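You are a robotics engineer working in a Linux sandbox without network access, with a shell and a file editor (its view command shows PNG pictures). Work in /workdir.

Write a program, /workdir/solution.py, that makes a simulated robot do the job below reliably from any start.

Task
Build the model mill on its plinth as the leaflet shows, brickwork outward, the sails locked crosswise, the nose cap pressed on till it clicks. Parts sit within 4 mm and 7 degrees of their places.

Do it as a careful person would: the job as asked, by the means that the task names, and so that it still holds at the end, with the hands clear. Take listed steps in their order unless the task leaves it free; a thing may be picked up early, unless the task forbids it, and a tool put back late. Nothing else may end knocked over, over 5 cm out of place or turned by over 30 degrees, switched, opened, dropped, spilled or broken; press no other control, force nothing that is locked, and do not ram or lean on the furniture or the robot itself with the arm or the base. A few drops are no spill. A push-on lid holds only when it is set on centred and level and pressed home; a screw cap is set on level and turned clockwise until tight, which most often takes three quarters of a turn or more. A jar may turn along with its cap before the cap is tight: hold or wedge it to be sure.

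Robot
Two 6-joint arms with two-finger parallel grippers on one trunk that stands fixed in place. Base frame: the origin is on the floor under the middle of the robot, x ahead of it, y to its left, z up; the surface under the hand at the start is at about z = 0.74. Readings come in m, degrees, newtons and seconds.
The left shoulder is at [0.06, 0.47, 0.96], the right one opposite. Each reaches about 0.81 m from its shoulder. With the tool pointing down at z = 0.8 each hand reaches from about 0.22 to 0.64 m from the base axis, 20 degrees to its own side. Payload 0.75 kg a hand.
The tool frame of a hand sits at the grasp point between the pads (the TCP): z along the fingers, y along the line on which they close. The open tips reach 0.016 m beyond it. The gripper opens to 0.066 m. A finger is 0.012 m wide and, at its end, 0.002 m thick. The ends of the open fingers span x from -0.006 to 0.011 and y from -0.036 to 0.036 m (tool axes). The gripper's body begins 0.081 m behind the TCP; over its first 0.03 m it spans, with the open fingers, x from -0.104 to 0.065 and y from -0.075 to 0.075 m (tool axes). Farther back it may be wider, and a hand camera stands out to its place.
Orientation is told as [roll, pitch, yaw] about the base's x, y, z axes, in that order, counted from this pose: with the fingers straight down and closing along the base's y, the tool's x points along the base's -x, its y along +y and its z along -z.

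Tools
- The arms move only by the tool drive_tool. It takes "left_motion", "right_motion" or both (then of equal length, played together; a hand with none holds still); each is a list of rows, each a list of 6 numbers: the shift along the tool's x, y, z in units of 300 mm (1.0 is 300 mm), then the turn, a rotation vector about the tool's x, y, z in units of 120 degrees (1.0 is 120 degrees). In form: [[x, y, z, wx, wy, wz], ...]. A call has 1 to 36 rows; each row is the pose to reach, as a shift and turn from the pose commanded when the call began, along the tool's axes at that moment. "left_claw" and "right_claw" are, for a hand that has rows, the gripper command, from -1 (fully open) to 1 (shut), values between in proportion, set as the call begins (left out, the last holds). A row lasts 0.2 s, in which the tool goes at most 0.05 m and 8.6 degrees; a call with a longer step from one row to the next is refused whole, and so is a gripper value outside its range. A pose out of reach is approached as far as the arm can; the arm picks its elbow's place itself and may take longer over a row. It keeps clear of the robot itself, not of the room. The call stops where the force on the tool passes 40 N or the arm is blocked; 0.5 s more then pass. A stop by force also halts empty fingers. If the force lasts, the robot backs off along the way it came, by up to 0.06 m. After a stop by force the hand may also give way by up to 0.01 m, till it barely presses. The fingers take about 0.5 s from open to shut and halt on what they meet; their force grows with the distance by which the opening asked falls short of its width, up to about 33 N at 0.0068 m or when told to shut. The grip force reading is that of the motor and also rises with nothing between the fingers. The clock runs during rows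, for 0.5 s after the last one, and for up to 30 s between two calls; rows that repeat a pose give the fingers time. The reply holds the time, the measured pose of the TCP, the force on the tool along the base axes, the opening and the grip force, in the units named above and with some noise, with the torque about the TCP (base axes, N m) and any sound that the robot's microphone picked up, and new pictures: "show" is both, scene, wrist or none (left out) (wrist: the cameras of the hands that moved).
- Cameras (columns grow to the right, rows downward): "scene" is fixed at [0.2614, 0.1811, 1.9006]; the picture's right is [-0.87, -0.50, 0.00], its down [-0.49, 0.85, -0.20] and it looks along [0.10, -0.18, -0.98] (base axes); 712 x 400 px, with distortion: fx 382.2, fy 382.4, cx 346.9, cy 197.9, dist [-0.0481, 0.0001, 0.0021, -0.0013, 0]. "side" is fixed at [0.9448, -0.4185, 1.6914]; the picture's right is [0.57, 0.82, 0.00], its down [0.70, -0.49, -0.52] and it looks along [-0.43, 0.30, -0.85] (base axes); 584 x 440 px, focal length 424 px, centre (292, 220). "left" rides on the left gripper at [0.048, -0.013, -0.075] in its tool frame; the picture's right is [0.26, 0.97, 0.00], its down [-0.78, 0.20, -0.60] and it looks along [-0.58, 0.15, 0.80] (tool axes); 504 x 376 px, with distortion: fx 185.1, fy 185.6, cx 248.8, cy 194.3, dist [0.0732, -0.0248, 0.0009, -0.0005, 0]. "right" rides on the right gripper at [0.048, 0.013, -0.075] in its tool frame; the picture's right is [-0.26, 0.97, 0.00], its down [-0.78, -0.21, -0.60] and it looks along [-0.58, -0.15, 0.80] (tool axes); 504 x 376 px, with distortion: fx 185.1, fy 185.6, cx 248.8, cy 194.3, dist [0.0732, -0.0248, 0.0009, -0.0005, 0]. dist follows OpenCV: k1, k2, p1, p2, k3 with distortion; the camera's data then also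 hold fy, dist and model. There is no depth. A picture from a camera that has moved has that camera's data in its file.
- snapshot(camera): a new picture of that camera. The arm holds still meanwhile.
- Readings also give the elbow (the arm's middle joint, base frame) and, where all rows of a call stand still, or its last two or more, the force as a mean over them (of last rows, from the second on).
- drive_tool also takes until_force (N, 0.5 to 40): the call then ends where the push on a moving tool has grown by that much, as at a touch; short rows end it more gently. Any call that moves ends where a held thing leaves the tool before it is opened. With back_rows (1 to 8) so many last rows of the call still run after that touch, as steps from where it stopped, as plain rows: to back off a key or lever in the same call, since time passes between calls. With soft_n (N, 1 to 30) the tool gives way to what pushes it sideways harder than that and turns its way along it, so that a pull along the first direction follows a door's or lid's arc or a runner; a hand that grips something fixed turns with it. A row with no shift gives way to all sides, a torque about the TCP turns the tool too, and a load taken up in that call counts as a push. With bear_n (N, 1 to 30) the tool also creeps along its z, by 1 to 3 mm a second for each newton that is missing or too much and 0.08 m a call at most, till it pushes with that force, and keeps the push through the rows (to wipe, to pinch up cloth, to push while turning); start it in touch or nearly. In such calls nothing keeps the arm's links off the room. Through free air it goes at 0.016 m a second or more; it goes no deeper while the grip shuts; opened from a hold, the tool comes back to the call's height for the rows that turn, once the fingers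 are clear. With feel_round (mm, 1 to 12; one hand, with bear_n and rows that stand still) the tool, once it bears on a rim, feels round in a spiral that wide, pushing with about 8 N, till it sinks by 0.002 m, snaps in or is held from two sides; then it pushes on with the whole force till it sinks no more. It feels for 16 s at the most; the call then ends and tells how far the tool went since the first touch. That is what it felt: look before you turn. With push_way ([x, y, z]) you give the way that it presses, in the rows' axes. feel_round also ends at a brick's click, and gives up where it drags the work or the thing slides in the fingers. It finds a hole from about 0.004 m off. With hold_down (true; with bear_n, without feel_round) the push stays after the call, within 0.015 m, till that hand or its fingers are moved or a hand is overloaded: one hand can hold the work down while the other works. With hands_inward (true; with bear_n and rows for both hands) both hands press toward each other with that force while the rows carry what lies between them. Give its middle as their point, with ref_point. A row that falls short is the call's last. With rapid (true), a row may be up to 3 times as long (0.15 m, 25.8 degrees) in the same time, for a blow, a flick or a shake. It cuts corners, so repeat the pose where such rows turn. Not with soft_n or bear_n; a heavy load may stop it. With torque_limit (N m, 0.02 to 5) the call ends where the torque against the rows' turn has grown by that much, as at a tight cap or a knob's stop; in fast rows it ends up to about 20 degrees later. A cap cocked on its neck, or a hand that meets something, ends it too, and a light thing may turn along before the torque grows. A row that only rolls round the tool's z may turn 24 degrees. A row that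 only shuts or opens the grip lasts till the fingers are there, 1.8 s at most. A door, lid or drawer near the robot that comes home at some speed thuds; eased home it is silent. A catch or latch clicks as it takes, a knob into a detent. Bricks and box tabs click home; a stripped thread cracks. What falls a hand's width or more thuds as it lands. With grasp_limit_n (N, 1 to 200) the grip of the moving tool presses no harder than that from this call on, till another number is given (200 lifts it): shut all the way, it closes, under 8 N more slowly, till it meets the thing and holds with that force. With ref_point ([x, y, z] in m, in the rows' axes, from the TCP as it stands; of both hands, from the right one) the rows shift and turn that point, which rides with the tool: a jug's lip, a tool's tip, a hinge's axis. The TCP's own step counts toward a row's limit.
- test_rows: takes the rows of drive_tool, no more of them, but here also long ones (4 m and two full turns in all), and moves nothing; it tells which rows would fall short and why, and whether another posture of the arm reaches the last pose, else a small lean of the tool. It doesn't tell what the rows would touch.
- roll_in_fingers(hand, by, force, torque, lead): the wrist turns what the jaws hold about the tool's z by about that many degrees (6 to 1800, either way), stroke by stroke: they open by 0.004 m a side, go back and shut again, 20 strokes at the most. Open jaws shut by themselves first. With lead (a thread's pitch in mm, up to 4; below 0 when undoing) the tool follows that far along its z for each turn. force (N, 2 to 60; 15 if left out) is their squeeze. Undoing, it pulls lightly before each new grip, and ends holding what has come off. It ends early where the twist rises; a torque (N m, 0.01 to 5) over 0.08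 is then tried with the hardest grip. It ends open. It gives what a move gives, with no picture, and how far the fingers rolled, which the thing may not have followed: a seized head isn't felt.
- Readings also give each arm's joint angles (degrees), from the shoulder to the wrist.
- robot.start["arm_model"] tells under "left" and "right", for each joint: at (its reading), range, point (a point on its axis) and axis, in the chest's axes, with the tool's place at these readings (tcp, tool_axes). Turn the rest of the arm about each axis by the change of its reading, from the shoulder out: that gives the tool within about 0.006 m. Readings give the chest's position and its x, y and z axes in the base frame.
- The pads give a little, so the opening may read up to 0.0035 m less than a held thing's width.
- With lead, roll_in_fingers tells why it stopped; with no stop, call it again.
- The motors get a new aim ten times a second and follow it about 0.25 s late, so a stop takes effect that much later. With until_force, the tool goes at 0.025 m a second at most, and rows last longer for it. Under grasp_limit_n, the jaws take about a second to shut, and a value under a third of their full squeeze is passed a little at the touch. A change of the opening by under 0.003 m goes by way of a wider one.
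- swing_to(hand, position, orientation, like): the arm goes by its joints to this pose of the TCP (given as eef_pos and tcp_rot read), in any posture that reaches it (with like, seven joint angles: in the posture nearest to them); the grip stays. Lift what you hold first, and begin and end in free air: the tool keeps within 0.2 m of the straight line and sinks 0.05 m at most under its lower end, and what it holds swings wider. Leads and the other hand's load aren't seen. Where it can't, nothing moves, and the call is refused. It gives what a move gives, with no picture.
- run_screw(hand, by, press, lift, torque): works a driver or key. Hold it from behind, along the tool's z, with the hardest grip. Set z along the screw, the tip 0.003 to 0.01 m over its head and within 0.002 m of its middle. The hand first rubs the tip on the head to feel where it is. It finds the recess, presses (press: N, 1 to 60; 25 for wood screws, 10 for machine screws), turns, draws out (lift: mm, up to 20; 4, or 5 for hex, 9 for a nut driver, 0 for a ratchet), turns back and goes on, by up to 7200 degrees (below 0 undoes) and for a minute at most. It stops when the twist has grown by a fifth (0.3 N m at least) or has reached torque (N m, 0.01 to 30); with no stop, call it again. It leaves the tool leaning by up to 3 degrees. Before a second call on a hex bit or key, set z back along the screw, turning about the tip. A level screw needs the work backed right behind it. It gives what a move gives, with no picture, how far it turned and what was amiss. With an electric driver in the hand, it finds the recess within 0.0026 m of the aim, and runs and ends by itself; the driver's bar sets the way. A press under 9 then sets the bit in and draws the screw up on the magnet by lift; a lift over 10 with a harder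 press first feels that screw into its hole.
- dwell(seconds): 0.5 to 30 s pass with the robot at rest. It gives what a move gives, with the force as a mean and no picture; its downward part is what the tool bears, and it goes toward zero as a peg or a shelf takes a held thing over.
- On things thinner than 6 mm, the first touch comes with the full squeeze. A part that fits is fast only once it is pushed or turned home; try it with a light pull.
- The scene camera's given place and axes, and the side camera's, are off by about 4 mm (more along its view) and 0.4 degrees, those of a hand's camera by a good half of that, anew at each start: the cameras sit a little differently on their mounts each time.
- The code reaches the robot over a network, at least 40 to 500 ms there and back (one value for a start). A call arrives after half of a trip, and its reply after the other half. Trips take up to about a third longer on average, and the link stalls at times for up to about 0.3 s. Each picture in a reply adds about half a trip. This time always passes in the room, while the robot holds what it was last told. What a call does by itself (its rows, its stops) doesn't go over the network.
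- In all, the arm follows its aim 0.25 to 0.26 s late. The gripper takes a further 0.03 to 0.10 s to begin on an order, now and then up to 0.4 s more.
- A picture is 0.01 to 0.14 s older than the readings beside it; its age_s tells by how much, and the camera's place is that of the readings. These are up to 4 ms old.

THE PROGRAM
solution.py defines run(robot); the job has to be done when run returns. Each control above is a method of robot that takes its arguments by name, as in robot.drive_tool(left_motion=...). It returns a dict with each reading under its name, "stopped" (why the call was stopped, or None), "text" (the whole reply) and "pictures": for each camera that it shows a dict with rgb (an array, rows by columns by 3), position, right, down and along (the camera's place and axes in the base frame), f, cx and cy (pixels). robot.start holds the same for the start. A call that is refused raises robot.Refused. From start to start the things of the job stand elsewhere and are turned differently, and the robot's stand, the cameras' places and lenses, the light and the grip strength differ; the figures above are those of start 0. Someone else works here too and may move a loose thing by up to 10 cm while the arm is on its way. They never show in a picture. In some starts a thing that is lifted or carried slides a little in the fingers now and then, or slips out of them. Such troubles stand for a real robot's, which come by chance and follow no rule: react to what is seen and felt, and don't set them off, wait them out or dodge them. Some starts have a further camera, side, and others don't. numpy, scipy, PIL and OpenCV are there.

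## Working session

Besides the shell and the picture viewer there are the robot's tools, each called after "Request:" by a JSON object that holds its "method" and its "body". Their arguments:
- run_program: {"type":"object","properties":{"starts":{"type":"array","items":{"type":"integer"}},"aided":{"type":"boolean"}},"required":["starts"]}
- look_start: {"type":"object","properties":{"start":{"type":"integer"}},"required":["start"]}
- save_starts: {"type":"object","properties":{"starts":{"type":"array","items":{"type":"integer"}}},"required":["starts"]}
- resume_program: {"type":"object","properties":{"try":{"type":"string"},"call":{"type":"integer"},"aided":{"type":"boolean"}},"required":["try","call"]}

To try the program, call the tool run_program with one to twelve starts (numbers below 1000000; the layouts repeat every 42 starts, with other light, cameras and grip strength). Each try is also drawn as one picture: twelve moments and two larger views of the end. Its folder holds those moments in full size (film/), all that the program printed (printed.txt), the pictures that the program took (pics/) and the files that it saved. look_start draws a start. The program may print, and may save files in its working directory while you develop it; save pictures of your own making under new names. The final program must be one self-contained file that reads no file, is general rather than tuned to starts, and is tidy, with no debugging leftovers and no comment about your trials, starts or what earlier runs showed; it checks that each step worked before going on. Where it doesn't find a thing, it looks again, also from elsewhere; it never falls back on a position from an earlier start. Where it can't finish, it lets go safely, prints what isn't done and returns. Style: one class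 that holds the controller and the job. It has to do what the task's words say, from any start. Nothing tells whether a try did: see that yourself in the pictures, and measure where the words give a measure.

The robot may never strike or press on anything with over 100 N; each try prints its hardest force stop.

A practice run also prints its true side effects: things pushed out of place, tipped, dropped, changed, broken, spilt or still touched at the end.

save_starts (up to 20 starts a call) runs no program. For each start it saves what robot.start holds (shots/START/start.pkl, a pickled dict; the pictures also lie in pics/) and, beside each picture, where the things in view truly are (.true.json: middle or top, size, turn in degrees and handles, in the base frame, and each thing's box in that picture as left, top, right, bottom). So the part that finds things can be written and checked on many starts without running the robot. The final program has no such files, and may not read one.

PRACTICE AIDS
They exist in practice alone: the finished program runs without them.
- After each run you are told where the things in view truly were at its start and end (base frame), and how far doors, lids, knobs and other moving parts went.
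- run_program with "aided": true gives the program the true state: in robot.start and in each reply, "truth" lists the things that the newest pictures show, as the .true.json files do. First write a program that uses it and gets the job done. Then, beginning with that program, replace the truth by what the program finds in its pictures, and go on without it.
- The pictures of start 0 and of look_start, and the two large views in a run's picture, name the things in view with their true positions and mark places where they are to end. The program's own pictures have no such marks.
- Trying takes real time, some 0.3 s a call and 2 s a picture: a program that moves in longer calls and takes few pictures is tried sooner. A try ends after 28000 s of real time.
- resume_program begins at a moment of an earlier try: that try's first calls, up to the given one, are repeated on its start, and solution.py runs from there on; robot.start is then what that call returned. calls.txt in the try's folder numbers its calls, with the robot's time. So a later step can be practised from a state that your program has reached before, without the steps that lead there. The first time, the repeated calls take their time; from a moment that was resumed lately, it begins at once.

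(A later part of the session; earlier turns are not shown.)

View /workdir/tmp/a.png

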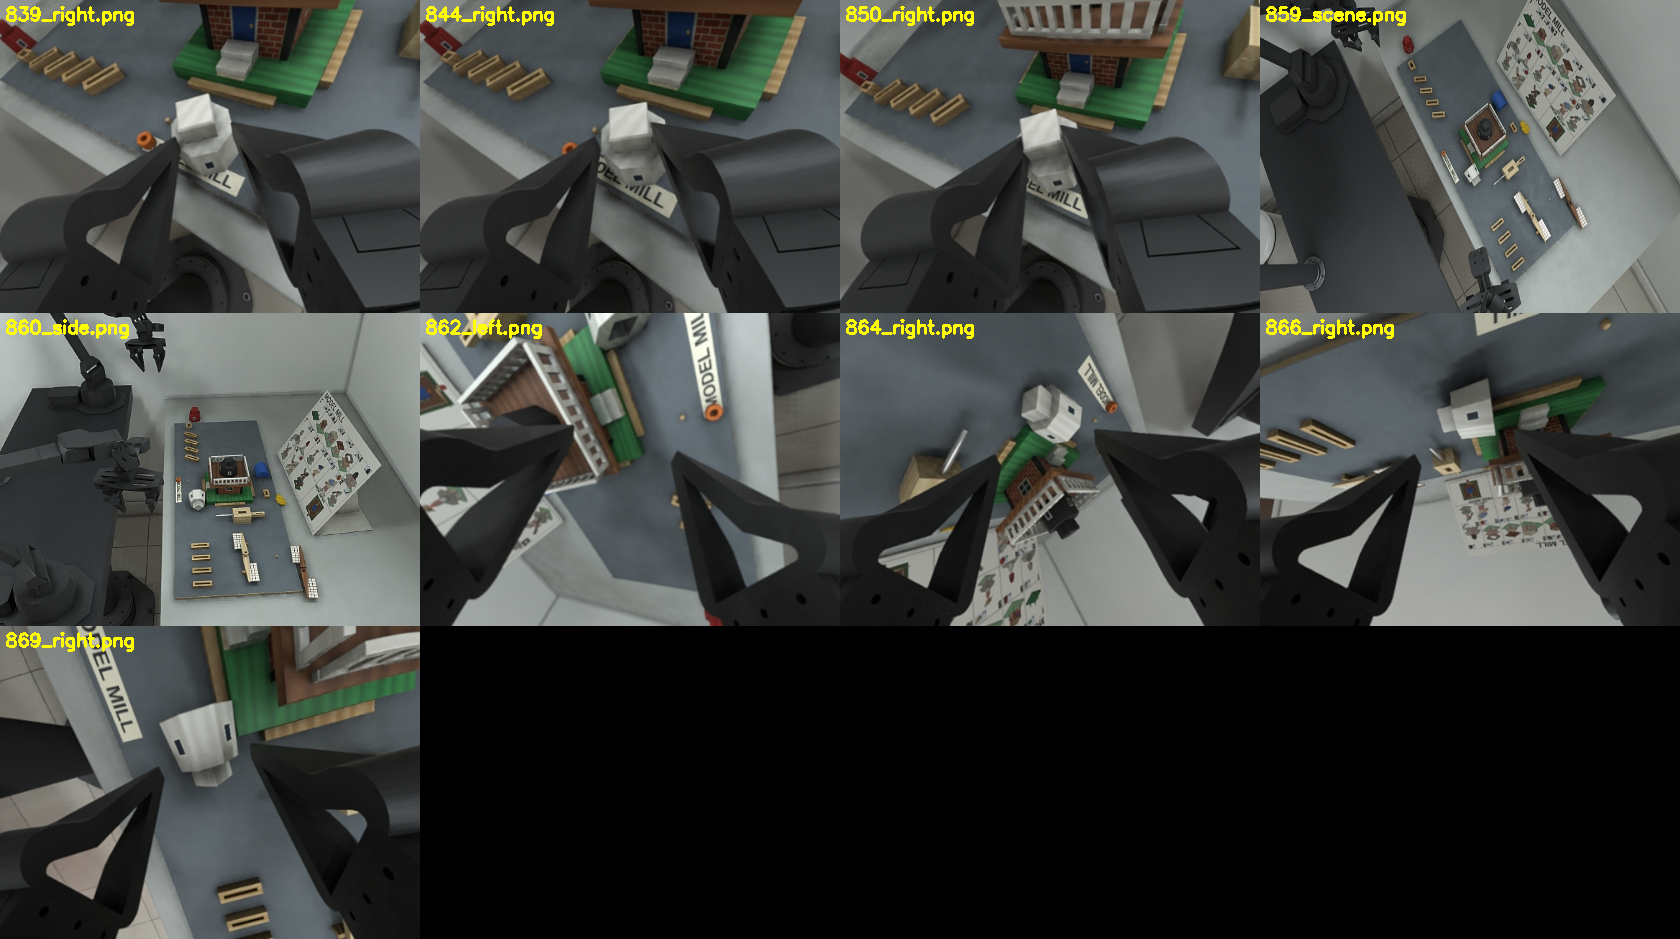

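View /workdir/tmp/b.png

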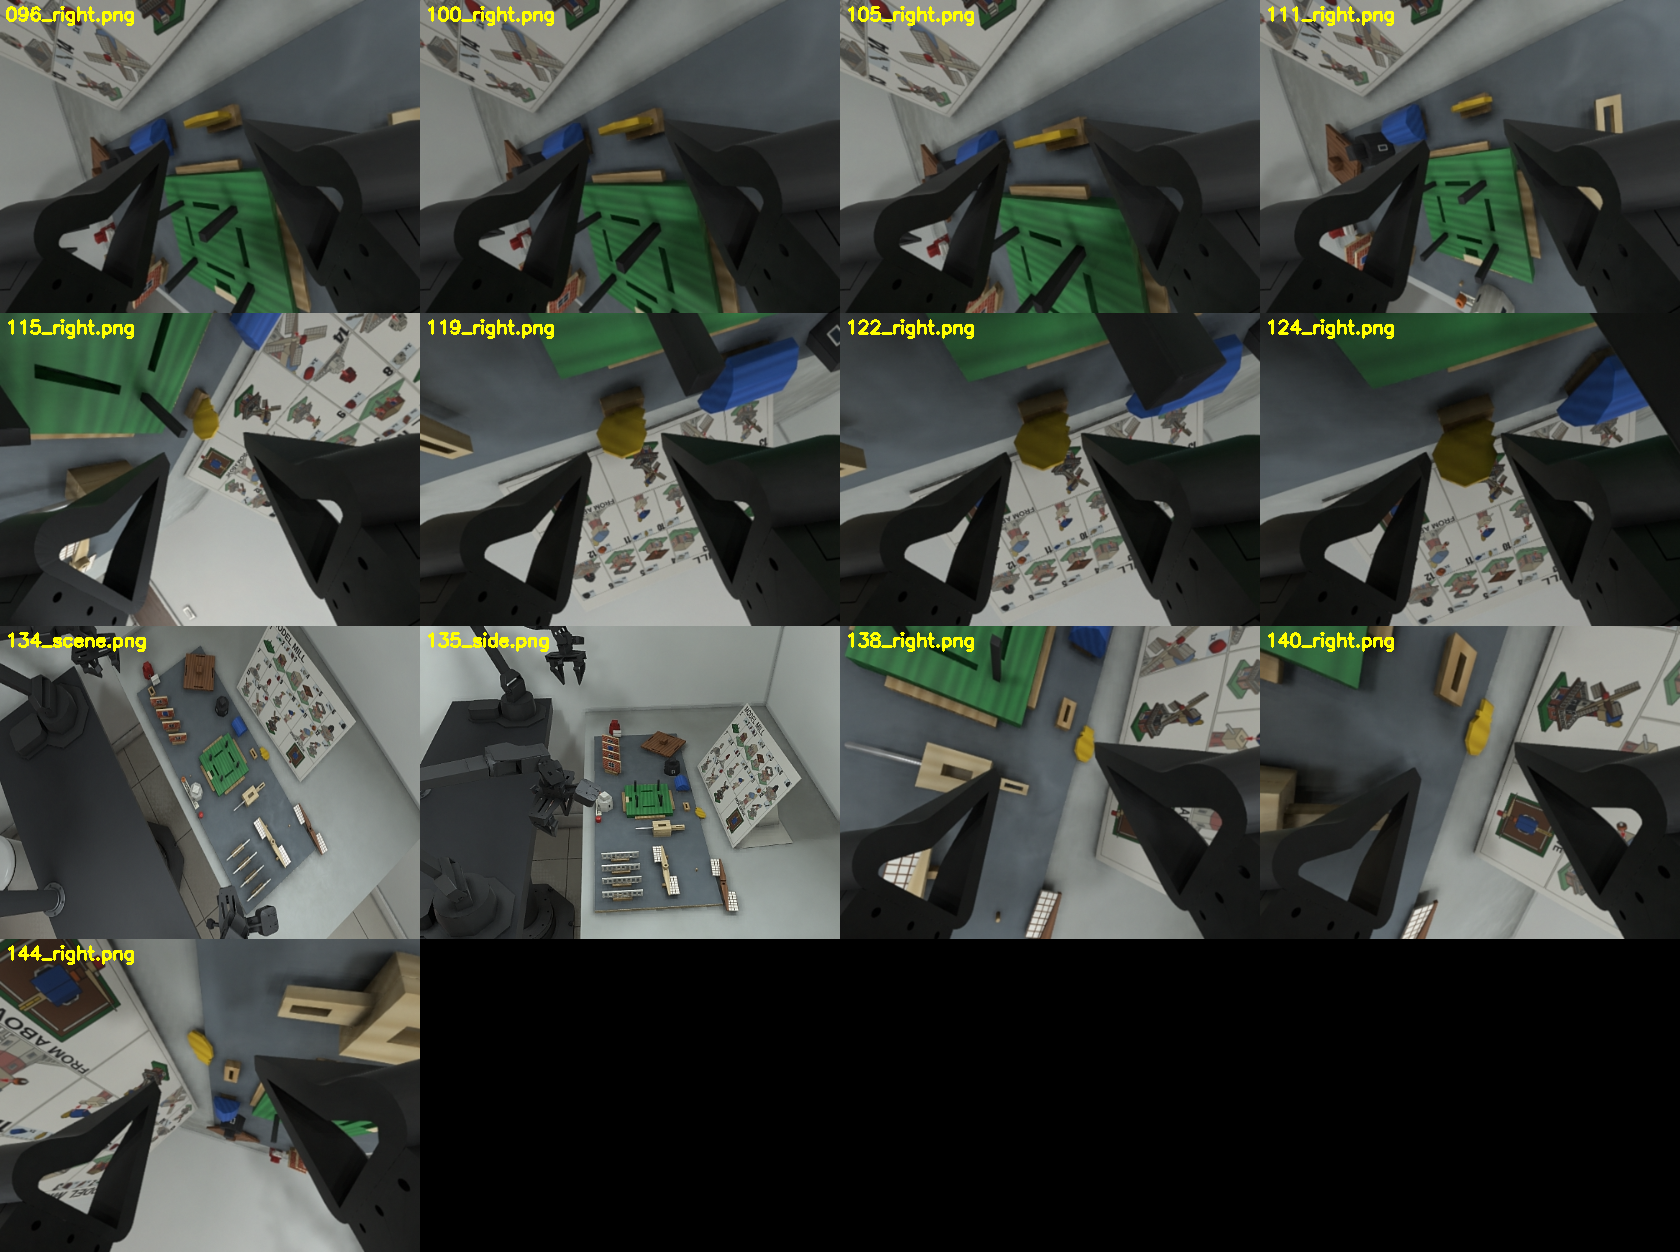

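```bash
cd /workdir && cat src/b_models.py src/d_arm.py
```

```text
# ---------------------------------------------------------------- the kit (millimetres; a part goes in along its -z)

QUARTERS = (0, 90, 180, 270)
TABLE_HEIGHT, MAT_THICKNESS = 0.740, 0.011
MAT_HALF = np.array([0.170, 0.420])
PLINTH_ON_MAT = place(10, 0, 16)
TABLE_AREA = (-0.205, 0.33), (-0.57, 0.59)
SURVEY = (-150, 70), (150, 80), (180, 270), (170, 450), (0, 460), (20, 220), (-160, 200), (-160, 330), (-160, 460)
SURROUNDINGS = [box((-220, 900), 1500, (-100, -11)), box((-1000, 900), (640, 900), (-100, 900))]
ROBOT_STAND = [box((-400, 170), 1400, (0, 865))]
SHAFT_TIP = np.array([-83, 0, 22]) * MM  # on the head
# How hard a part is rubbed about at one attempt after the other to get it in; nought is a straight push.
TAB, FLIMSY_TAB, PEG, SHAFT = (1,), (0.7, 1), (0, 0.8, 1), (0, 0, 0.5, 0.7)
# Where the head is held against the cap's push: point between the fingertips, line of closing, width, cost.
BRACES = [((-1, y, 20), X, 54, 0) for y in (-14, 14)] + [((53.9, 0, 35.8), Z, 47.5, 20)]

# Ranges of log brightness, log red over green and log yellow over blue, relative to the mat.
COLOURS = {
    "green": ((-0.9, 0.5), (-0.65, -0.25), (0.10, 0.35)),
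    "brown": ((-1.2, 0.2), (0.24, 0.45), (0.30, 0.62)),
    "black": ((-1.8, -0.45), (-0.03, 0.12), (-0.02, 0.15)),
    "white": ((-0.25, 1.2), (0.03, 0.11), (0.07, 0.19)),
    "red": ((-1.1, 0.5), (0.55, 1.30), (0.28, 0.72)),
    "beech": ((-0.7, 0.9), (0.11, 0.23), (0.24, 0.50)),
    "blue": ((-0.9, 0.4), (-0.50, -0.10), (-0.90, -0.30)),
    "yellow": ((-0.8, 0.5), (0.12, 0.32), (0.60, 1.50)),
    "orange": ((-0.9, 0.4), (0.38, 0.70), (0.55, 1.20)),
    "brick": ((-0.7, 0.3), (0.30, 0.80), (0.30, 0.75)),
}


def spins(count):
    return np.array([place(yaw=360 * k / count) for k in range(count)])


def fixture(solids, marks=(), colours=(), pitch=4.0, patches=()):
    return Record(**vars(shape(solids, marks, pitch)), colours=colours, patches=patches)


def part(solids, marks, colours, likenesses, gates, grips, patches=(), grip_pitch=15):
    """Likenesses are the turns that leave the part looking the same.
    A grip is (point between the fingertips, line of closing, width, cost)."""
    model = fixture(solids, marks, colours, 1.5, patches)
    return Record(**vars(model), likenesses=likenesses, gates=gates, entry=gates[0].height, grips=grips, grip_pitch=grip_pitch,
                  grasps=None, rests=resting_turns(model, likenesses))


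def gate(height, vigours, depth=4.5):
    """A height over its seat at which a part has to be lined up, and how far past that the hand aims."""
    return Record(height=height * MM, vigours=vigours, depth=depth * MM)


def peg(low, high):
    return np.vstack([box(24, 24, (low, high - 3)), box(21.8, 21.8, (low + 1, high))])


def mat_model():
    holders = [moved(box(51.8, 17.8, (0, 11.8)), -105, 170 + 50 * k, -30) for k in range(4)]
    holders += [moved(box(51.8, 16, (0, 8.8)), -95, -250 - 45 * k) for k in range(4)]
    holders += [moved(box(27.8, 42, (0, 12)), 135, 65), moved(box(17.8, 33.8, (0, 11)), 135, -40)]
    holders += [moved(box(20, 31.8, (0, 12)), -105, 385)]
    holders += [moved(box(29, 7.7, (0, 11.5)), 30, y) for y in (-255, -355)]
    pins = [moved(turned((5, 0), (5, 7), sides=6), x, y) for x, y in ((120, -305), (-124, 49))]
    stops = [moved(box((75.7, 85.3), 97, (0, 8)), 10, yaw=yaw) for yaw in QUARTERS]
    label = (-161, -147), 110
    solids = [box(339.5, 839.5, (-11, 0)), box(*label, (-1, -0.5)), *holders, *pins, *stops]
    return fixture(solids, [(rectangle(*label, 2, 0.3), Z)])


def leaflet_model():
    lean = rotation(-Y * 60 * DEG).T
    cells = [rectangle((low, low + 85), 404, 2, 0.3) for low in (12, 97, 182)]
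    return fixture([box((0, 297), 420, (-4, 0)) @ lean], [(cell @ lean, Z @ lean) for cell in cells])


def plinth_model():
    posts = [moved(box((36.3, 43), (36.3, 43), (0, 47)), yaw=yaw) for yaw in QUARTERS]
    marks = [(moved(rectangle((35.8, 42.2), 40.7, 2, 0), yaw=yaw), Z) for yaw in QUARTERS]
    marks += [(rectangle((-64.3, -52.6), 20.7, 2, 0), Z), (rectangle((-74.7, -64.4), 30, 2, 0.2), Z)]
    return fixture([box(149.8, 149.8, (-15.8, 0)), *posts], marks, ("green", "black"), 1.5)


def wall_model(width, heights, door):
    grips = [((x, 0, z), Y, 6, abs(x) / 25 + abs(z - 35) / 25) for x in (0, -21, 21) for z in (41, 20)]
    grips += [((x, 0, 24.7), Z, 49.4, 1) for x in (-28, 28)]
    faces = [(rectangle(52, (16, 42), 1, 3 * side), Y * side, (colour,), True)
             for side, colour in ((-1, "brick"), (1, "beech"))]
    patches = [faces, [(rectangle(9, (21, 32), 1, -3), -Y, ("blue",), door)]]
    return part([box(71, 6, (0, 49.4)), box(40, 6, (-11.6, 0))], [(rectangle(width, heights, 1, -3), -Y)],
                ("beech", "brick"), spins(1), [gate(47, PEG), gate(12, TAB)], grips, patches)


def railing_model():
    bars = [box(108, 4, (0, 3.5)), box(108, 4, (18.7, 23)), box(40, 4, (-9, 0))]
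    posts = [moved(box(5, 4, (3.5, 18.7)), 12.87 * k) for k in range(-4, 5)]
    grips = [((12.87 * k, 0, 17), Y, 4, k * k / 3) for k in range(4)] + [((32, 0, 11.5), Z, 23, 1)]
    return part(bars + posts, [], ("white",), spins(2), [gate(9, TAB)], grips)


def step_model():
    grips = [((5, 0, 7), Y, 32, 0), ((6, 0, 11), X, 16, 0.8), ((0, 0, 3.5), X, 28, 0.5), ((-6, 0, 3.5), Y, 32, 0.8)]
    solids = [box(28, 31.8, (0, 7)), box((-2, 14), 31.8, (7, 14)), np.vstack([box(11, 20, (-9, 0)), box(8.5, 17.5, (-11, -1))])]
    return part(solids, [], ("white",), spins(1), [gate(11, TAB)], grips)


def deck_model():
    slots = [(moved(rectangle((56.9, 61.3), 40.9, 2, 0), yaw=yaw), Z) for yaw in QUARTERS]
    solids = [box(132, 132, (-7.8, 0)), peg(0, 18.1), box(70, 70, (-15.9, -7.8))]
    return part(solids, slots, ("brown",), spins(4), [gate(8, PEG)], [((0, 0, 7.5), Y, 24, 0), ((50, 0, -3.9), Z, 8, 2)])


def storey_model(width, colour):
    window = rectangle(6.4, (13.5, 23.9), 0, 0)
    window[:, 0] = width / 2 - window[:, 2] * 3 / 37 + 0.3
    marks = [(moved(window, yaw=yaw), moved(X, yaw=yaw)) for yaw in QUARTERS]
    grips = [((0, 0, 44), Y, 24, 0), ((0, 0, 24), Y, width - 4, 1.5), ((0, 0, 24), unit(X + Y), width - 4, 1.5)]
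    solids = [turned((width - 0.2, 0), (width - 6, 36.9), sides=8), peg(36.9, 55)]
    return part(solids, marks, (colour,), spins(4), [gate(18, PEG)], grips)


def head_model():
    shaft = turned((5.9, -27.9), (5.9, -81), (4, -83))[:, [2, 0, 1]] + Z * 22
    solids = [box((-27.9, 25.9), 39.8, (0, 31.9)), box((25.9, 69.8), 11.8, (12.1, 22.9)), shaft]
    marks = [(rectangle(24.7, 10.7, 2, 31.9), Z), (rectangle((43.6, 64.2), 4.7, 2, 22.9), Z)]
    grips = [((x, 0, 17), Y, 40, abs(x) / 30) for x in (0, -15, 14)] + [((38, 0, 17.5), Y, 12, 1.5), ((-20, 0, 16), Z, 32, 1)]
    return part(solids, marks, ("beech", "white"), spins(1), [gate(18, PEG)], grips)


def roof_model():
    solids = [prism(mirrored([(22.9, 0), (22.9, 9.4), (14.8, 21.1), (0, 27.9)]), 0, 53.9), box(24, 10, (-11.2, 0))]
    grips = [((0, 0, 14), X, 54, 0.3), ((0, 12, 15), X, 54, 0.9), ((0, 0, 5), Y, 46, 0.3), ((16, 0, 5), Y, 46, 0.9)]
    grips += [((x, -3.5, 9.7), rotation(X * 30 * DEG) @ Y, 43.4, 7 + abs(x) / 10) for x in (0, -10, 10)]
    return part(solids, [], ("blue",), spins(2), [gate(11.5, FLIMSY_TAB, 3.5)], grips, grip_pitch=10)


def fantail_model():
    wheel = prism(mirrored([(7.7, 0.1), (18.4, 11), (18.4, 26.2), (7.7, 36.9)]), 1, 3.9)
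    grips = [((0, 0, 24), Y, 4, 0), ((4, 0, 30), Y, 4, 0.4), ((10, 0, 20), Y, 4, 0.5)]
    grips += [((0, 0, 18.5), rotation(Y * tilt * DEG) @ X, width, cost)
              for tilt, width, cost in ((0, 37, 0.5), (45, 37, 0.9), (33, 39.7, 3))]
    solids = [wheel, box(27.8, 3.9, (0, 5.8)), box(20, 3.9, (-9.5, 0))]
    return part(solids, [], ("yellow",), spins(2), [gate(10, FLIMSY_TAB, 3.2)], grips, grip_pitch=7.5)


def sail_model(hub_side, colour, heights):
    arm = np.vstack([box((8.4, 22.4), 15.9, 9.9), rectangle(5, 3.8, 0, 88)])
    cloth = box((27.5, 86.6), (2, 27), 2)
    solids = [arm, moved(arm, yaw=180), cloth, moved(cloth, yaw=180), box(16.8, 15.9, sorted((0, 5 * hub_side))),
              turned((15.6, 5 * hub_side), (15.6, 16.8 * hub_side))]
    marks = [(circle(6.8, 16.8 * hub_side), Z * hub_side), (circle(6.8, 0), -Z * hub_side)]
    grips = [((19, 0, 0), Y, 16, 0.2), ((0, 0, 5 * hub_side), Y, 16, 0), ((19, 0, 0), Z, 10, 1), ((38, 10.2, 0), Y, 34, 2)]
    bar, canvas = np.outer([-40, -28, -16, 16, 28, 40], X), np.outer([-70, -60, -45, 45, 60, 70], X + Y / 4)
    patches = [[(points, side, paint, True) for side in (Z, -Z)]
               for points, paint in ((bar, (colour,)), (canvas, ("white", "beech")))]
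    gates = [gate(height, SHAFT) for height in heights]
    return part(solids, marks, (colour, "white", "beech", "brown"), spins(2), gates, grips, patches)


def ring_model():
    marks = [(circle(6.7, 11), Z), (circle(6.7, 0), -Z)]
    likenesses = np.vstack([spins(16), spins(16) @ pose(Z * 11 * MM, X * np.pi)])
    return part([turned((15.4, 0), (15.4, 11))], marks, ("orange",), likenesses, [gate(54.6, SHAFT)], [((0, 0, 5.5), Y, 16, 0)])


def cap_model():
    solid = turned((17.4, 0), (17.4, 15.2), (13.2, 17), (6.3, 19))
    return part([solid], [(circle(6.5, 0), -Z)], ("red",), spins(32), [gate(8, SHAFT)], [((0, 0, 8.5), Y, 18, 0)])


def kit():
    """The parts in the leaflet's order: name, model, what it sits on, its seat there, and its holders on the mat."""
    window_wall, railing = wall_model(20.4, (15, 37), door=False), railing_model()
    wall_holders = [place(-105, 170 + 50 * k, 12.4, yaw) for k in range(4) for yaw in (-30, 150)]
    railing_holders = [place(-95, -250 - 45 * k, 9.7) for k in range(4)]

    def on_shaft(x, yaw=0):
        return pose(np.array([x, 0, 22]) * MM, -Y * 90 * DEG) @ place(yaw=yaw)

    return [
        *[(f"{side} window wall", window_wall, "plinth", place(yaw=yaw) @ place(y=-39), wall_holders)
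          for side, yaw in (("back", 90), ("right", 0))],
        ("door wall", wall_model(21, (9.3, 42.2), door=True), "plinth", place(-39, yaw=-90), wall_holders),
        ("left window wall", window_wall, "plinth", place(y=39, yaw=180), wall_holders),
        ("doorstep", step_model(), "plinth", place(-58), [place(-105, 385, 12, yaw) for yaw in (0, 180)]),
        ("deck", deck_model(), "plinth", place(z=57.4), []),
        *[(f"{side} railing", railing, "deck", place(yaw=yaw) @ place(y=-59.1), railing_holders)
          for side, yaw in (("back", 90), ("left", 180), ("right", 0), ("front", 270))],
        ("wide storey", storey_model(58, "black"), "deck", place(), []),
        ("medium storey", storey_model(52, "white"), "wide storey", place(z=37), []),
        ("narrow storey", storey_model(46, "red"), "medium storey", place(z=37), []),
        ("head", head_model(), "narrow storey", place(z=37), []),
        ("fantail", fantail_model(), "head", place(53.9, 0, 23), [place(135, -40, 11.2, 90)]),
        ("roof", roof_model(), "head", place(z=32), [place(135, 65, 12.3, 90)]),
        ("ring", ring_model(), "head", on_shaft(-28.4), []),
        ("dark sail", sail_model(-1, "brown", [42.6]), "head", on_shaft(-57.3, -45), []),
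        ("light sail", sail_model(1, "beech", [25.9, 10.3]), "head", on_shaft(-57.3, 45), [place(30, -305, 16.1, 90)]),
        ("nose cap", cap_model(), "head", on_shaft(-75), []),
    ]
# ---------------------------------------------------------------- arms

LINKS = np.array([[0, 0, 0], [0, 0, 0], [0.05955, 0, 0.3], [0, 0, 0.3], [0, 0, 0], [0, 0, 0.1998]])
JOINT_AXES = (2, 1, 1, 2, 1, 2)
LOWEST, HIGHEST = np.array([[-150, -29, 22, -166, 17, -166], [150, 70.3, 168, 166, 120, 166]]) * DEG
FARTHEST_AIM = np.array([174, 69.8, 176, 174, 125, 174]) * DEG
PINCH = np.array([3.5, 0, 13]) * MM
POINTING_DOWN = np.diag([-1.0, 1.0, -1.0])
WIDEST, EMPTY_GAP, FULL_SQUEEZE = 66 * MM, 0.7 * MM, 200
DROOP = np.array([0, 0.165, 0.184, 0.7, 0.35, 4]) * DEG  # for each N m of the arm's own weight
GIVE = np.array([1.1, 0.18, 0.2, 0.65, 1.2, 4]) * DEG  # for each N m of a push
JOINT_ERRORS = np.array([0.7, 0.5, 0.6, 3, 1.6, 2.8]) * DEG  # how far the readings may be off
PLAY = spread(0.35, 0.08)
EFFORT = np.array([0.3, 0.3, 0.2, 0.25, 0.25, 0.25])
# Balls along the arm: shares of the shoulder's, elbow's and wrist's places, and radius.
LIMBS = np.array([[0, k / 5, 1 - k / 5, 0.05] for k in (1, 2, 3, 4)] + [[0, 1, 0, 0.07], [0.3, 0.7, 0, 0.06]])


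def joint_frames(shoulder, joints):
    """The frames after each joint, the last being the tool's; joints may hold many postures."""
    frame, frames = pose(shoulder), []
    for link, axis, angle in zip(LINKS, JOINT_AXES, np.moveaxis(joints, -1, 0)):
        a, b = (axis + 1) % 3, (axis + 2) % 3
        step = np.tile(pose(link), np.shape(angle) + (1, 1))
        step[..., a, a] = step[..., b, b] = np.cos(angle)
        step[..., b, a], step[..., a, b] = np.sin(angle), -np.sin(angle)
        frame = frame @ step
        frames.append(frame)
    return frames


def joints_for(shoulder, tools):
    """Joint angles for tool poses, elbow up; not a number where they are out of reach."""
    upper, lower, bend = np.linalg.norm(LINKS[2]), LINKS[3, 2], np.arctan2(LINKS[2, 0], LINKS[2, 2])
    x, y, z = np.moveaxis(tools[..., :3, 3] - LINKS[5, 2] * tools[..., :3, 2] - shoulder, -1, 0)
    reach, slope = np.sqrt(x * x + y * y + z * z), np.arctan2(np.hypot(x, y), z)
    reach = reach - np.clip(reach - upper - lower + 1e-6, 0, 2 * MM)
    with np.errstate(invalid="ignore"):
        first = slope - np.arccos((upper ** 2 + reach ** 2 - lower ** 2) / (2 * upper * reach)) - bend
        second = slope + np.arccos((lower ** 2 + reach ** 2 - upper ** 2) / (2 * lower * reach))
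    outward = unit(np.stack([x, y, 0 * z], -1))
    forearm = frames_of(0 * outward, np.cross(Z, outward), outward * np.sin(second)[..., None] + Z * np.cos(second)[..., None])
    wrist = np.swapaxes(forearm[..., :3, :3], -1, -2) @ tools[..., :3, :3]
    return np.stack([np.arctan2(y, x), first, second - first, np.arctan2(wrist[..., 1, 2], wrist[..., 0, 2]),
                     np.arccos(np.clip(wrist[..., 2, 2], -1, 1)), np.arctan2(wrist[..., 2, 1], -wrist[..., 2, 0])], -1)


def posture_cost(joints):
    """Nothing for an easy posture, more toward the ends of the joints' ranges, infinite beyond them."""
    room = np.minimum(joints - LOWEST, HIGHEST - joints)
    cost = (np.maximum(1 - room / (np.array([10, 7, 20, 12, 12, 12]) * DEG), 0) ** 2).sum(-1) * 3
    return np.where((room > 0).all(-1), cost, np.inf)


def tool_rates(frames):
    """The tool's twist, in its own axes, for a turn of each joint."""
    back = inverse(frames[-1])
    return np.stack([adjoint(back @ frame)[:, 3 + axis] for frame, axis in zip(frames, JOINT_AXES)], 1)


def weight_torques(frames):
    masses = ((1, 0.79, (0.01, 0, 0.2)), (2, 0.32, (0, 0, 0.1)), (3, 0.41, (0, 0, -0.05)),
              (4, 0.12, (0, 0, 0.047)), (5, 0.6, (-0.015, 0, -0.085)))
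    torques = np.zeros(6)
    for link, mass, centre in masses:
        for joint in range(link + 1):
            lever, axis = carry(frames[link], np.array(centre)) - frames[joint][:3, 3], frames[joint][:3, JOINT_AXES[joint]]
            torques[joint] += 9.81 * mass * (lever[0] * axis[1] - lever[1] * axis[0])
    return torques


def finger_outline(side, gap=0.0):
    """Solids and marks of one finger, in the tool's axes."""
    def inner(x, z):
        return x, side * (gap / MM / 2 - 0.2 + 7.3 * (14.7 - z) / 72), z

    def slab(*corners):
        return np.array([point for x, z, thick in corners for point in (inner(x, z), (x, side * (gap / MM / 2 + thick), z))])

    blade = slab((-1.1, 15.9, 1.4), (9, 15.9, 1.4), (20.2, -41.3, 27.1),
                 (-19.9, -54.3, 21.9), (-27.5, -58.3, 21.9), (12, -58.3, 22))
    knuckle = slab(*[(18.9 + x, z - 49.8, 25.9) for x, z, _ in circle(17.6, 0)])
    carriage = slab(*[(x, z, 32) for x in (-18.3, 19.4) for z in (-58.3, -70.3)])
    window = np.array([inner(*at) for at in ((-16.7, -55.3), (2.8, -1.8), (11, -43), (20.2, -52.9), (19.1, -55.3))])
    return [blade, knuckle, carriage], [(window, -Y * side)]


def jaws_model():
    (solids, marks), (more_solids, more_marks) = (finger_outline(side, WIDEST) for side in (1, -1))
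    return fixture(solids + more_solids, marks + more_marks, pitch=0.7)


def hand_balls():
    """Balls that wrap either shut hand with some room to spare, and the way each moves as the fingers open."""
    balls = []
    for depth, side in itertools.product((1.2, 3.8, 7, 11, 16, 22, 29, 38, 49, 62), (-1, 1)):
        radius = 0.9 + 0.16 * depth
        for x in np.linspace(radius - 1.1 - 0.34 * depth, 9 - radius + 0.26 * depth, 4 if depth < 20 else 3):
            balls.append((x, side * (0.1 * depth + radius), 16 - depth, radius + 0.8 + 0.08 * depth, side / 2 / MM))
    balls += [(0, y, -89, 33, 0) for y in (-42, -14, 14, 42)] + [(*corner, 21, 0) for corner in box(22, 124, (-97, -80))]
    balls += [(x, side * x / 3.7, z, radius, 0) for x, z, radius in ((52.6, -81.4, 17.5), (32, -85, 13)) for side in (-1, 1)]
    balls += [(-90, 0, -122, 42, 0), (-55, 0, -122, 40, 0), (0, 0, -125, 50, 0), (-5, 0, -165, 50, 0), (-5, 0, -200, 54, 0)]
    balls = np.array(balls) * MM
    return balls[:, :4], np.outer(balls[:, 4], [0, 1, 0, 0])


SHUT_HAND, HAND_OPENING = hand_balls()


def hand_at(tools, gap, load=np.zeros((0, 4))):
    """The balls of a hand and of what it holds, for one or many tool poses and openings."""
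    balls = np.vstack([SHUT_HAND, load]) + np.multiply.outer(gap, np.vstack([HAND_OPENING, 0 * load]))
    centres = carry_each(tools, balls[..., :3])
    return np.concatenate([centres, np.broadcast_to(balls[..., 3:], centres.shape[:-1] + (1,))], -1)


def least_gap(balls, others):
    """The least distance between each set of balls and one other set."""
    centres, points = balls[..., :3].astype(np.float32), others[:, :3].astype(np.float32)
    squares = (centres ** 2).sum(-1)[..., None] - 2 * centres @ points.T + (points ** 2).sum(-1)
    return ((np.sqrt(np.maximum(squares, 0)) - others[:, 3].astype(np.float32)).min(-1) - balls[..., 3]).min(-1)


# ---------------------------------------------------------------- grasps

STANDOFF, LIFT = 35 * MM, 30 * MM
# A part that is hard to get at is taken askew or by the very tips: the slant, and how much less deep.
MAKESHIFTS = np.array([(slant * DEG, less * MM) for less in (0, 2, 4.5) for slant in (0, -9, 9, -18, 18, -27, 27, -36, 36)])
THIN = 7 * MM
LET_FALL = 4 * MM  # a part that is laid down may be let go this far up, if the fingertips are in the way
MEETING_PLACES = np.array([(-110, y, z) for y in (-110, -40, 30) for z in (100, 160)]) * MM  # over the mat
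ANY_TURNS = Rotation.random(400, 0).as_matrix()
PASSING, LAYING = 5.0, 4.0  # costs of handing a part over, and of laying it down or taking it up again


def opening(width):
    return np.minimum(width + 13 * MM, WIDEST)


def crowding(gaps, balls):
    """The cost of the gaps that a set of balls leaves to its surroundings; grazing them is a last resort."""
    costs, grazing = 2 * np.maximum(1 - gaps / (0.3 * balls[..., 3] + 3 * MM), 0) ** 2, -gaps.min(-1) / MM
    return np.where(grazing < 5, costs.max(-1) + 0.1 * costs.sum(-1) + (grazing > 0.9) * (10 + 8 * grazing), np.inf)


def makeshift(tools, widths, slant, less):
    """Grasps with the line of closing slanted, and so much deeper that both fingers still reach."""
    tools = tools @ pose(PINCH, X * slant) @ pose(-PINCH)
    return shifted(tools, tools[..., :3, 2] * (widths * abs(np.sin(slant)) / 2 - less)[:, None])


def swung(degrees):
    """The turn of a part about the line between the fingertips, in the tool's axes."""
    return pose(PINCH, Y * degrees * DEG) @ pose(-PINCH)


def straddles(model, tools, gaps):
    """The room between a part and the hand as it comes to each of these poses in the part's axes."""
    balls = np.hstack([hand_at(tools @ place(z=-back), gaps) for back in (-1, 15)])
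    return gaps_to(model, np.eye(4), balls.reshape(-1, 4), 5 * MM).reshape(len(tools), -1).min(1)


def tools_for(grips, pitch):
    """The tool's poses all round each grip's line of closing, with their widths and costs; a last resort gets twice as many."""
    found = []
    for (point, line, width, cost), side in itertools.product(grips, (1, -1)):
        first = frames_of(0 * Z, Y if line[2] else Z, line)[:3, 1]
        ways = rotation(np.outer(np.arange(0, 360, pitch / (1 + (cost > 5))) * DEG, line)) @ first
        found += [(tool @ pose(-PINCH), width * MM, cost) for tool in frames_of(np.array(point) * MM, line * side, ways)]
    return map(np.array, zip(*found))


def grasps_of(model):
    """The ways to hold a part: the tool's poses in the part's axes, with their widths and costs."""
    if model.grasps is None:
        tools, widths, costs = tools_for(model.grips, model.grip_pitch)
        fine = np.minimum(straddles(model, tools, widths), straddles(model, tools, opening(widths))) > -1.3 * MM
        tools, widths, costs = tools[fine], widths[fine], costs[fine]
        rooms = np.array([straddles(model, makeshift(tools, widths, *how), opening(widths)) for how in MAKESHIFTS])
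        x, _, z = carry_each(np.linalg.inv(tools), model.points).T
        bites = 17 * MM - np.where(np.abs(x - PINCH[0]) < 9 * MM, z, PINCH[2]).min(0) - MAKESHIFTS[:, 1:]
        twisting = 1 + (widths < THIN) * np.maximum(bites / (9 * MM), 1.2)  # a thin part held askew jams in its holder
        extras = (twisting * MAKESHIFTS[:, :1] / (14 * DEG)) ** 2 + (MAKESHIFTS[:, 1:] / (1.2 * MM)) ** 2
        extras += (np.maximum(7 * MM - bites, 0) / MM) ** 2
        extras[(rooms < np.minimum(rooms[0] - 0.3 * MM, MM)) | (bites < 3 * MM)] = np.inf
        lengthwise = (widths < THIN) & (straddles(model, tools @ pose(-Z * 1.2 * STANDOFF), 0 * widths) < 0)
        model.grasps = Record(tools=tools, widths=widths, costs=costs, extras=extras, lengthwise=lengthwise, passing=None)
    return model.grasps


def passing_costs(model, tool, width):
    """The cost of handing a part, held so, to each grasp of the other hand, for each likeness."""
    grasps = grasps_of(model)
    takers = inverse(tool) @ model.likenesses[:, None] @ grasps.tools
    spacing = np.linalg.norm(carry_each(takers, PINCH[None])[..., 0, :] - PINCH, axis=-1) + np.abs(grasps.widths - width) / 2
    worth = (takers[..., 2, 2] < 0.4) & (spacing > 14 * MM)
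    costs = np.full(worth.shape, np.inf)
    widths = np.broadcast_to(grasps.widths, worth.shape)[worth]
    gaps = least_gap(hand_at(takers[worth], widths + 6 * MM), hand_at(np.eye(4), width + 6 * MM))
    costs[worth] = np.where(gaps > 4 * MM, PASSING + 5 * np.maximum(1 - gaps / (20 * MM), 0) ** 2, np.inf)
    return costs + grasps.costs + 3 * grasps.lengthwise


def laying_costs(model, tools, widths, letting_go):
    """The cost of laying a part down, or taking it up, for each way it can rest, each likeness and each grasp;
    and which way is up then in the part's axes, for a part may be let go at a tilt from which it falls back."""
    def height(ups):
        return -(ups @ (model.corners - model.balance).T).min(-1)

    tools = model.likenesses[:, None] @ tools
    balls, backward = hand_at(shifted(tools, -model.balance), opening(widths)), -tools[..., :3, 2]
    tilts = np.arange(0, 71 if letting_go else 21, 10)[:, None, None, None] * DEG
    lowest, results = height(np.array(model.rests)[:, 2]).min(), []
    for rest in model.rests:
        up, wobbly = rest[2], height(unit(circle(1, 1)) @ rest).min() < height(rest[2])
        ups = unit(up * np.cos(tilts) + unit(backward - up * (backward @ up)[..., None]) * np.sin(tilts))
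        heights = height(ups)
        falls_back = np.logical_and.accumulate(np.diff(heights, axis=0) > 0)[1:] | (tilts[:-2, ..., 0] == 0)
        gaps = np.sum(balls[..., :3] * ups[..., None, :], -1) - balls[..., 3] + heights[..., None] + 2 * MM
        costs = LAYING + (heights - heights[0]) / (5 * MM) + 1 - np.sum(backward * ups, -1)
        costs += crowding(gaps + LET_FALL * letting_go, balls) + letting_go * (heights[0] / lowest - 1 + 7 * wobbly)
        costs = np.where(falls_back, costs[:-2], np.inf)
        results.append((costs.min(0), np.take_along_axis(ups, costs.argmin(0)[None, ..., None], 0)[0]))
    return map(np.array, zip(*results))
```

```bash
cd /workdir && grep -i -c fantail runs/0{25,26,27,28,29,34}_*/printed.txt | grep -v ":0" | head -80; for f in runs/034_*/printed.txt; do echo "== $f"; cat $f; done; ls runs/029_start198
```

```text
runs/028_start152/printed.txt:1
runs/028_start289/printed.txt:1
runs/034_start9313/printed.txt:1
runs/034_start9463/printed.txt:13
== runs/034_start1695/printed.txt
Trying again: the light sail does not go home.
The mill is built.
== runs/034_start3478/printed.txt
Trying again: the door wall has swung in the fingers.
Trying again: the left railing does not go in.
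Trying again: the left railing does not go in.
The mill is built.
== runs/034_start3540/printed.txt
The mill is built.
== runs/034_start3676/printed.txt
Trying again: the door wall has swung in the fingers.
The mill is built.
== runs/034_start3712/printed.txt
Trying again: the light sail does not go home.
The mill is built.
== runs/034_start4699/printed.txt
Trying again: the door wall does not sit in its place.
The mill is built.
== runs/034_start5654/printed.txt
Trying again: the left arm does not reach that far.
The mill is built.
== runs/034_start5723/printed.txt
The mill is built.
== runs/034_start5868/printed.txt
Trying again: the right railing is not where the hand is.
Trying again: the back railing has swung in the fingers.
Trying again: the fingers missed the right railing.
Trying again: the fingers missed the right railing.
Trying again: the right railing is not where the hand is.
Trying again: the fingers missed the right railing.
Trying again: the fingers missed the right railing.
Trying again: the right railing is not where the hand is.
Trying again: the medium storey left the right hand.
Trying again: the roof left the left hand.
The mill is built.
== runs/034_start7369/printed.txt
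The mill is built.
== runs/034_start9313/printed.txt
Trying again: the door wall does not sit in its place.
Trying again: the fantail left the right hand.
The mill is built.
== runs/034_start9463/printed.txt
Trying again: the fingers missed the fantail.
Trying again: the fantail left the right hand.
Trying again: stopped in row 1 (right hand): the held thing left the tool; the commanded pose is now the measured one.
Trying again: the medium storey left the right hand.
Trying again: no grasp was found for the fantail.
Trying again: no grasp was found for the fantail.
Trying again: no grasp was found for the fantail.
Trying again: no grasp was found for the fantail.
Trying again: no grasp was found for the fantail.
Trying again: no grasp was found for the fantail.
Trying again: no grasp was found for the fantail.
Trying again: no grasp was found for the fantail.
Trying again: no grasp was found for the fantail.
Trying again: no grasp was found for the fantail.
Not done: the fantail, the roof, the ring, the dark sail, the light sail, the nose cap, truing the tower.
calls.pkl
calls.txt
film
film.png
log.txt
ov
pics
printed.txt
solution.py
state0069.pkl
state0079.pkl
state0090.pkl
state0144.pkl
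state0167.pkl
state0179.pkl
state0210.pkl
state0264.pkl
state0289.pkl
state0301.pkl
state0331.pkl
state0346.pkl
state0366.pkl
state0385.pkl
state0403.pkl
state0416.pkl
state0449.pkl
state0475.pkl
state0520.pkl
state0554.pkl
state0573.pkl
state0586.pkl
state0617.pkl
state0631.pkl
state0654.pkl
state0672.pkl
state0692.pkl
state0708.pkl
state0734.pkl
state0750.pkl
state0771.pkl
state0790.pkl
state0814.pkl
state0837.pkl
state0873.pkl
state0908.pkl
state0939.pkl
state0958.pkl
state0994.pkl
state1017.pkl
state1050.pkl
state1062.pkl
state1110.pkl
state1131.pkl
state1177.pkl
state1202.pkl
state1214.pkl
state1218.pkl
state1237.pkl
state1288.pklgrep: runs/025_*/printed.txt: No such file or directory
```

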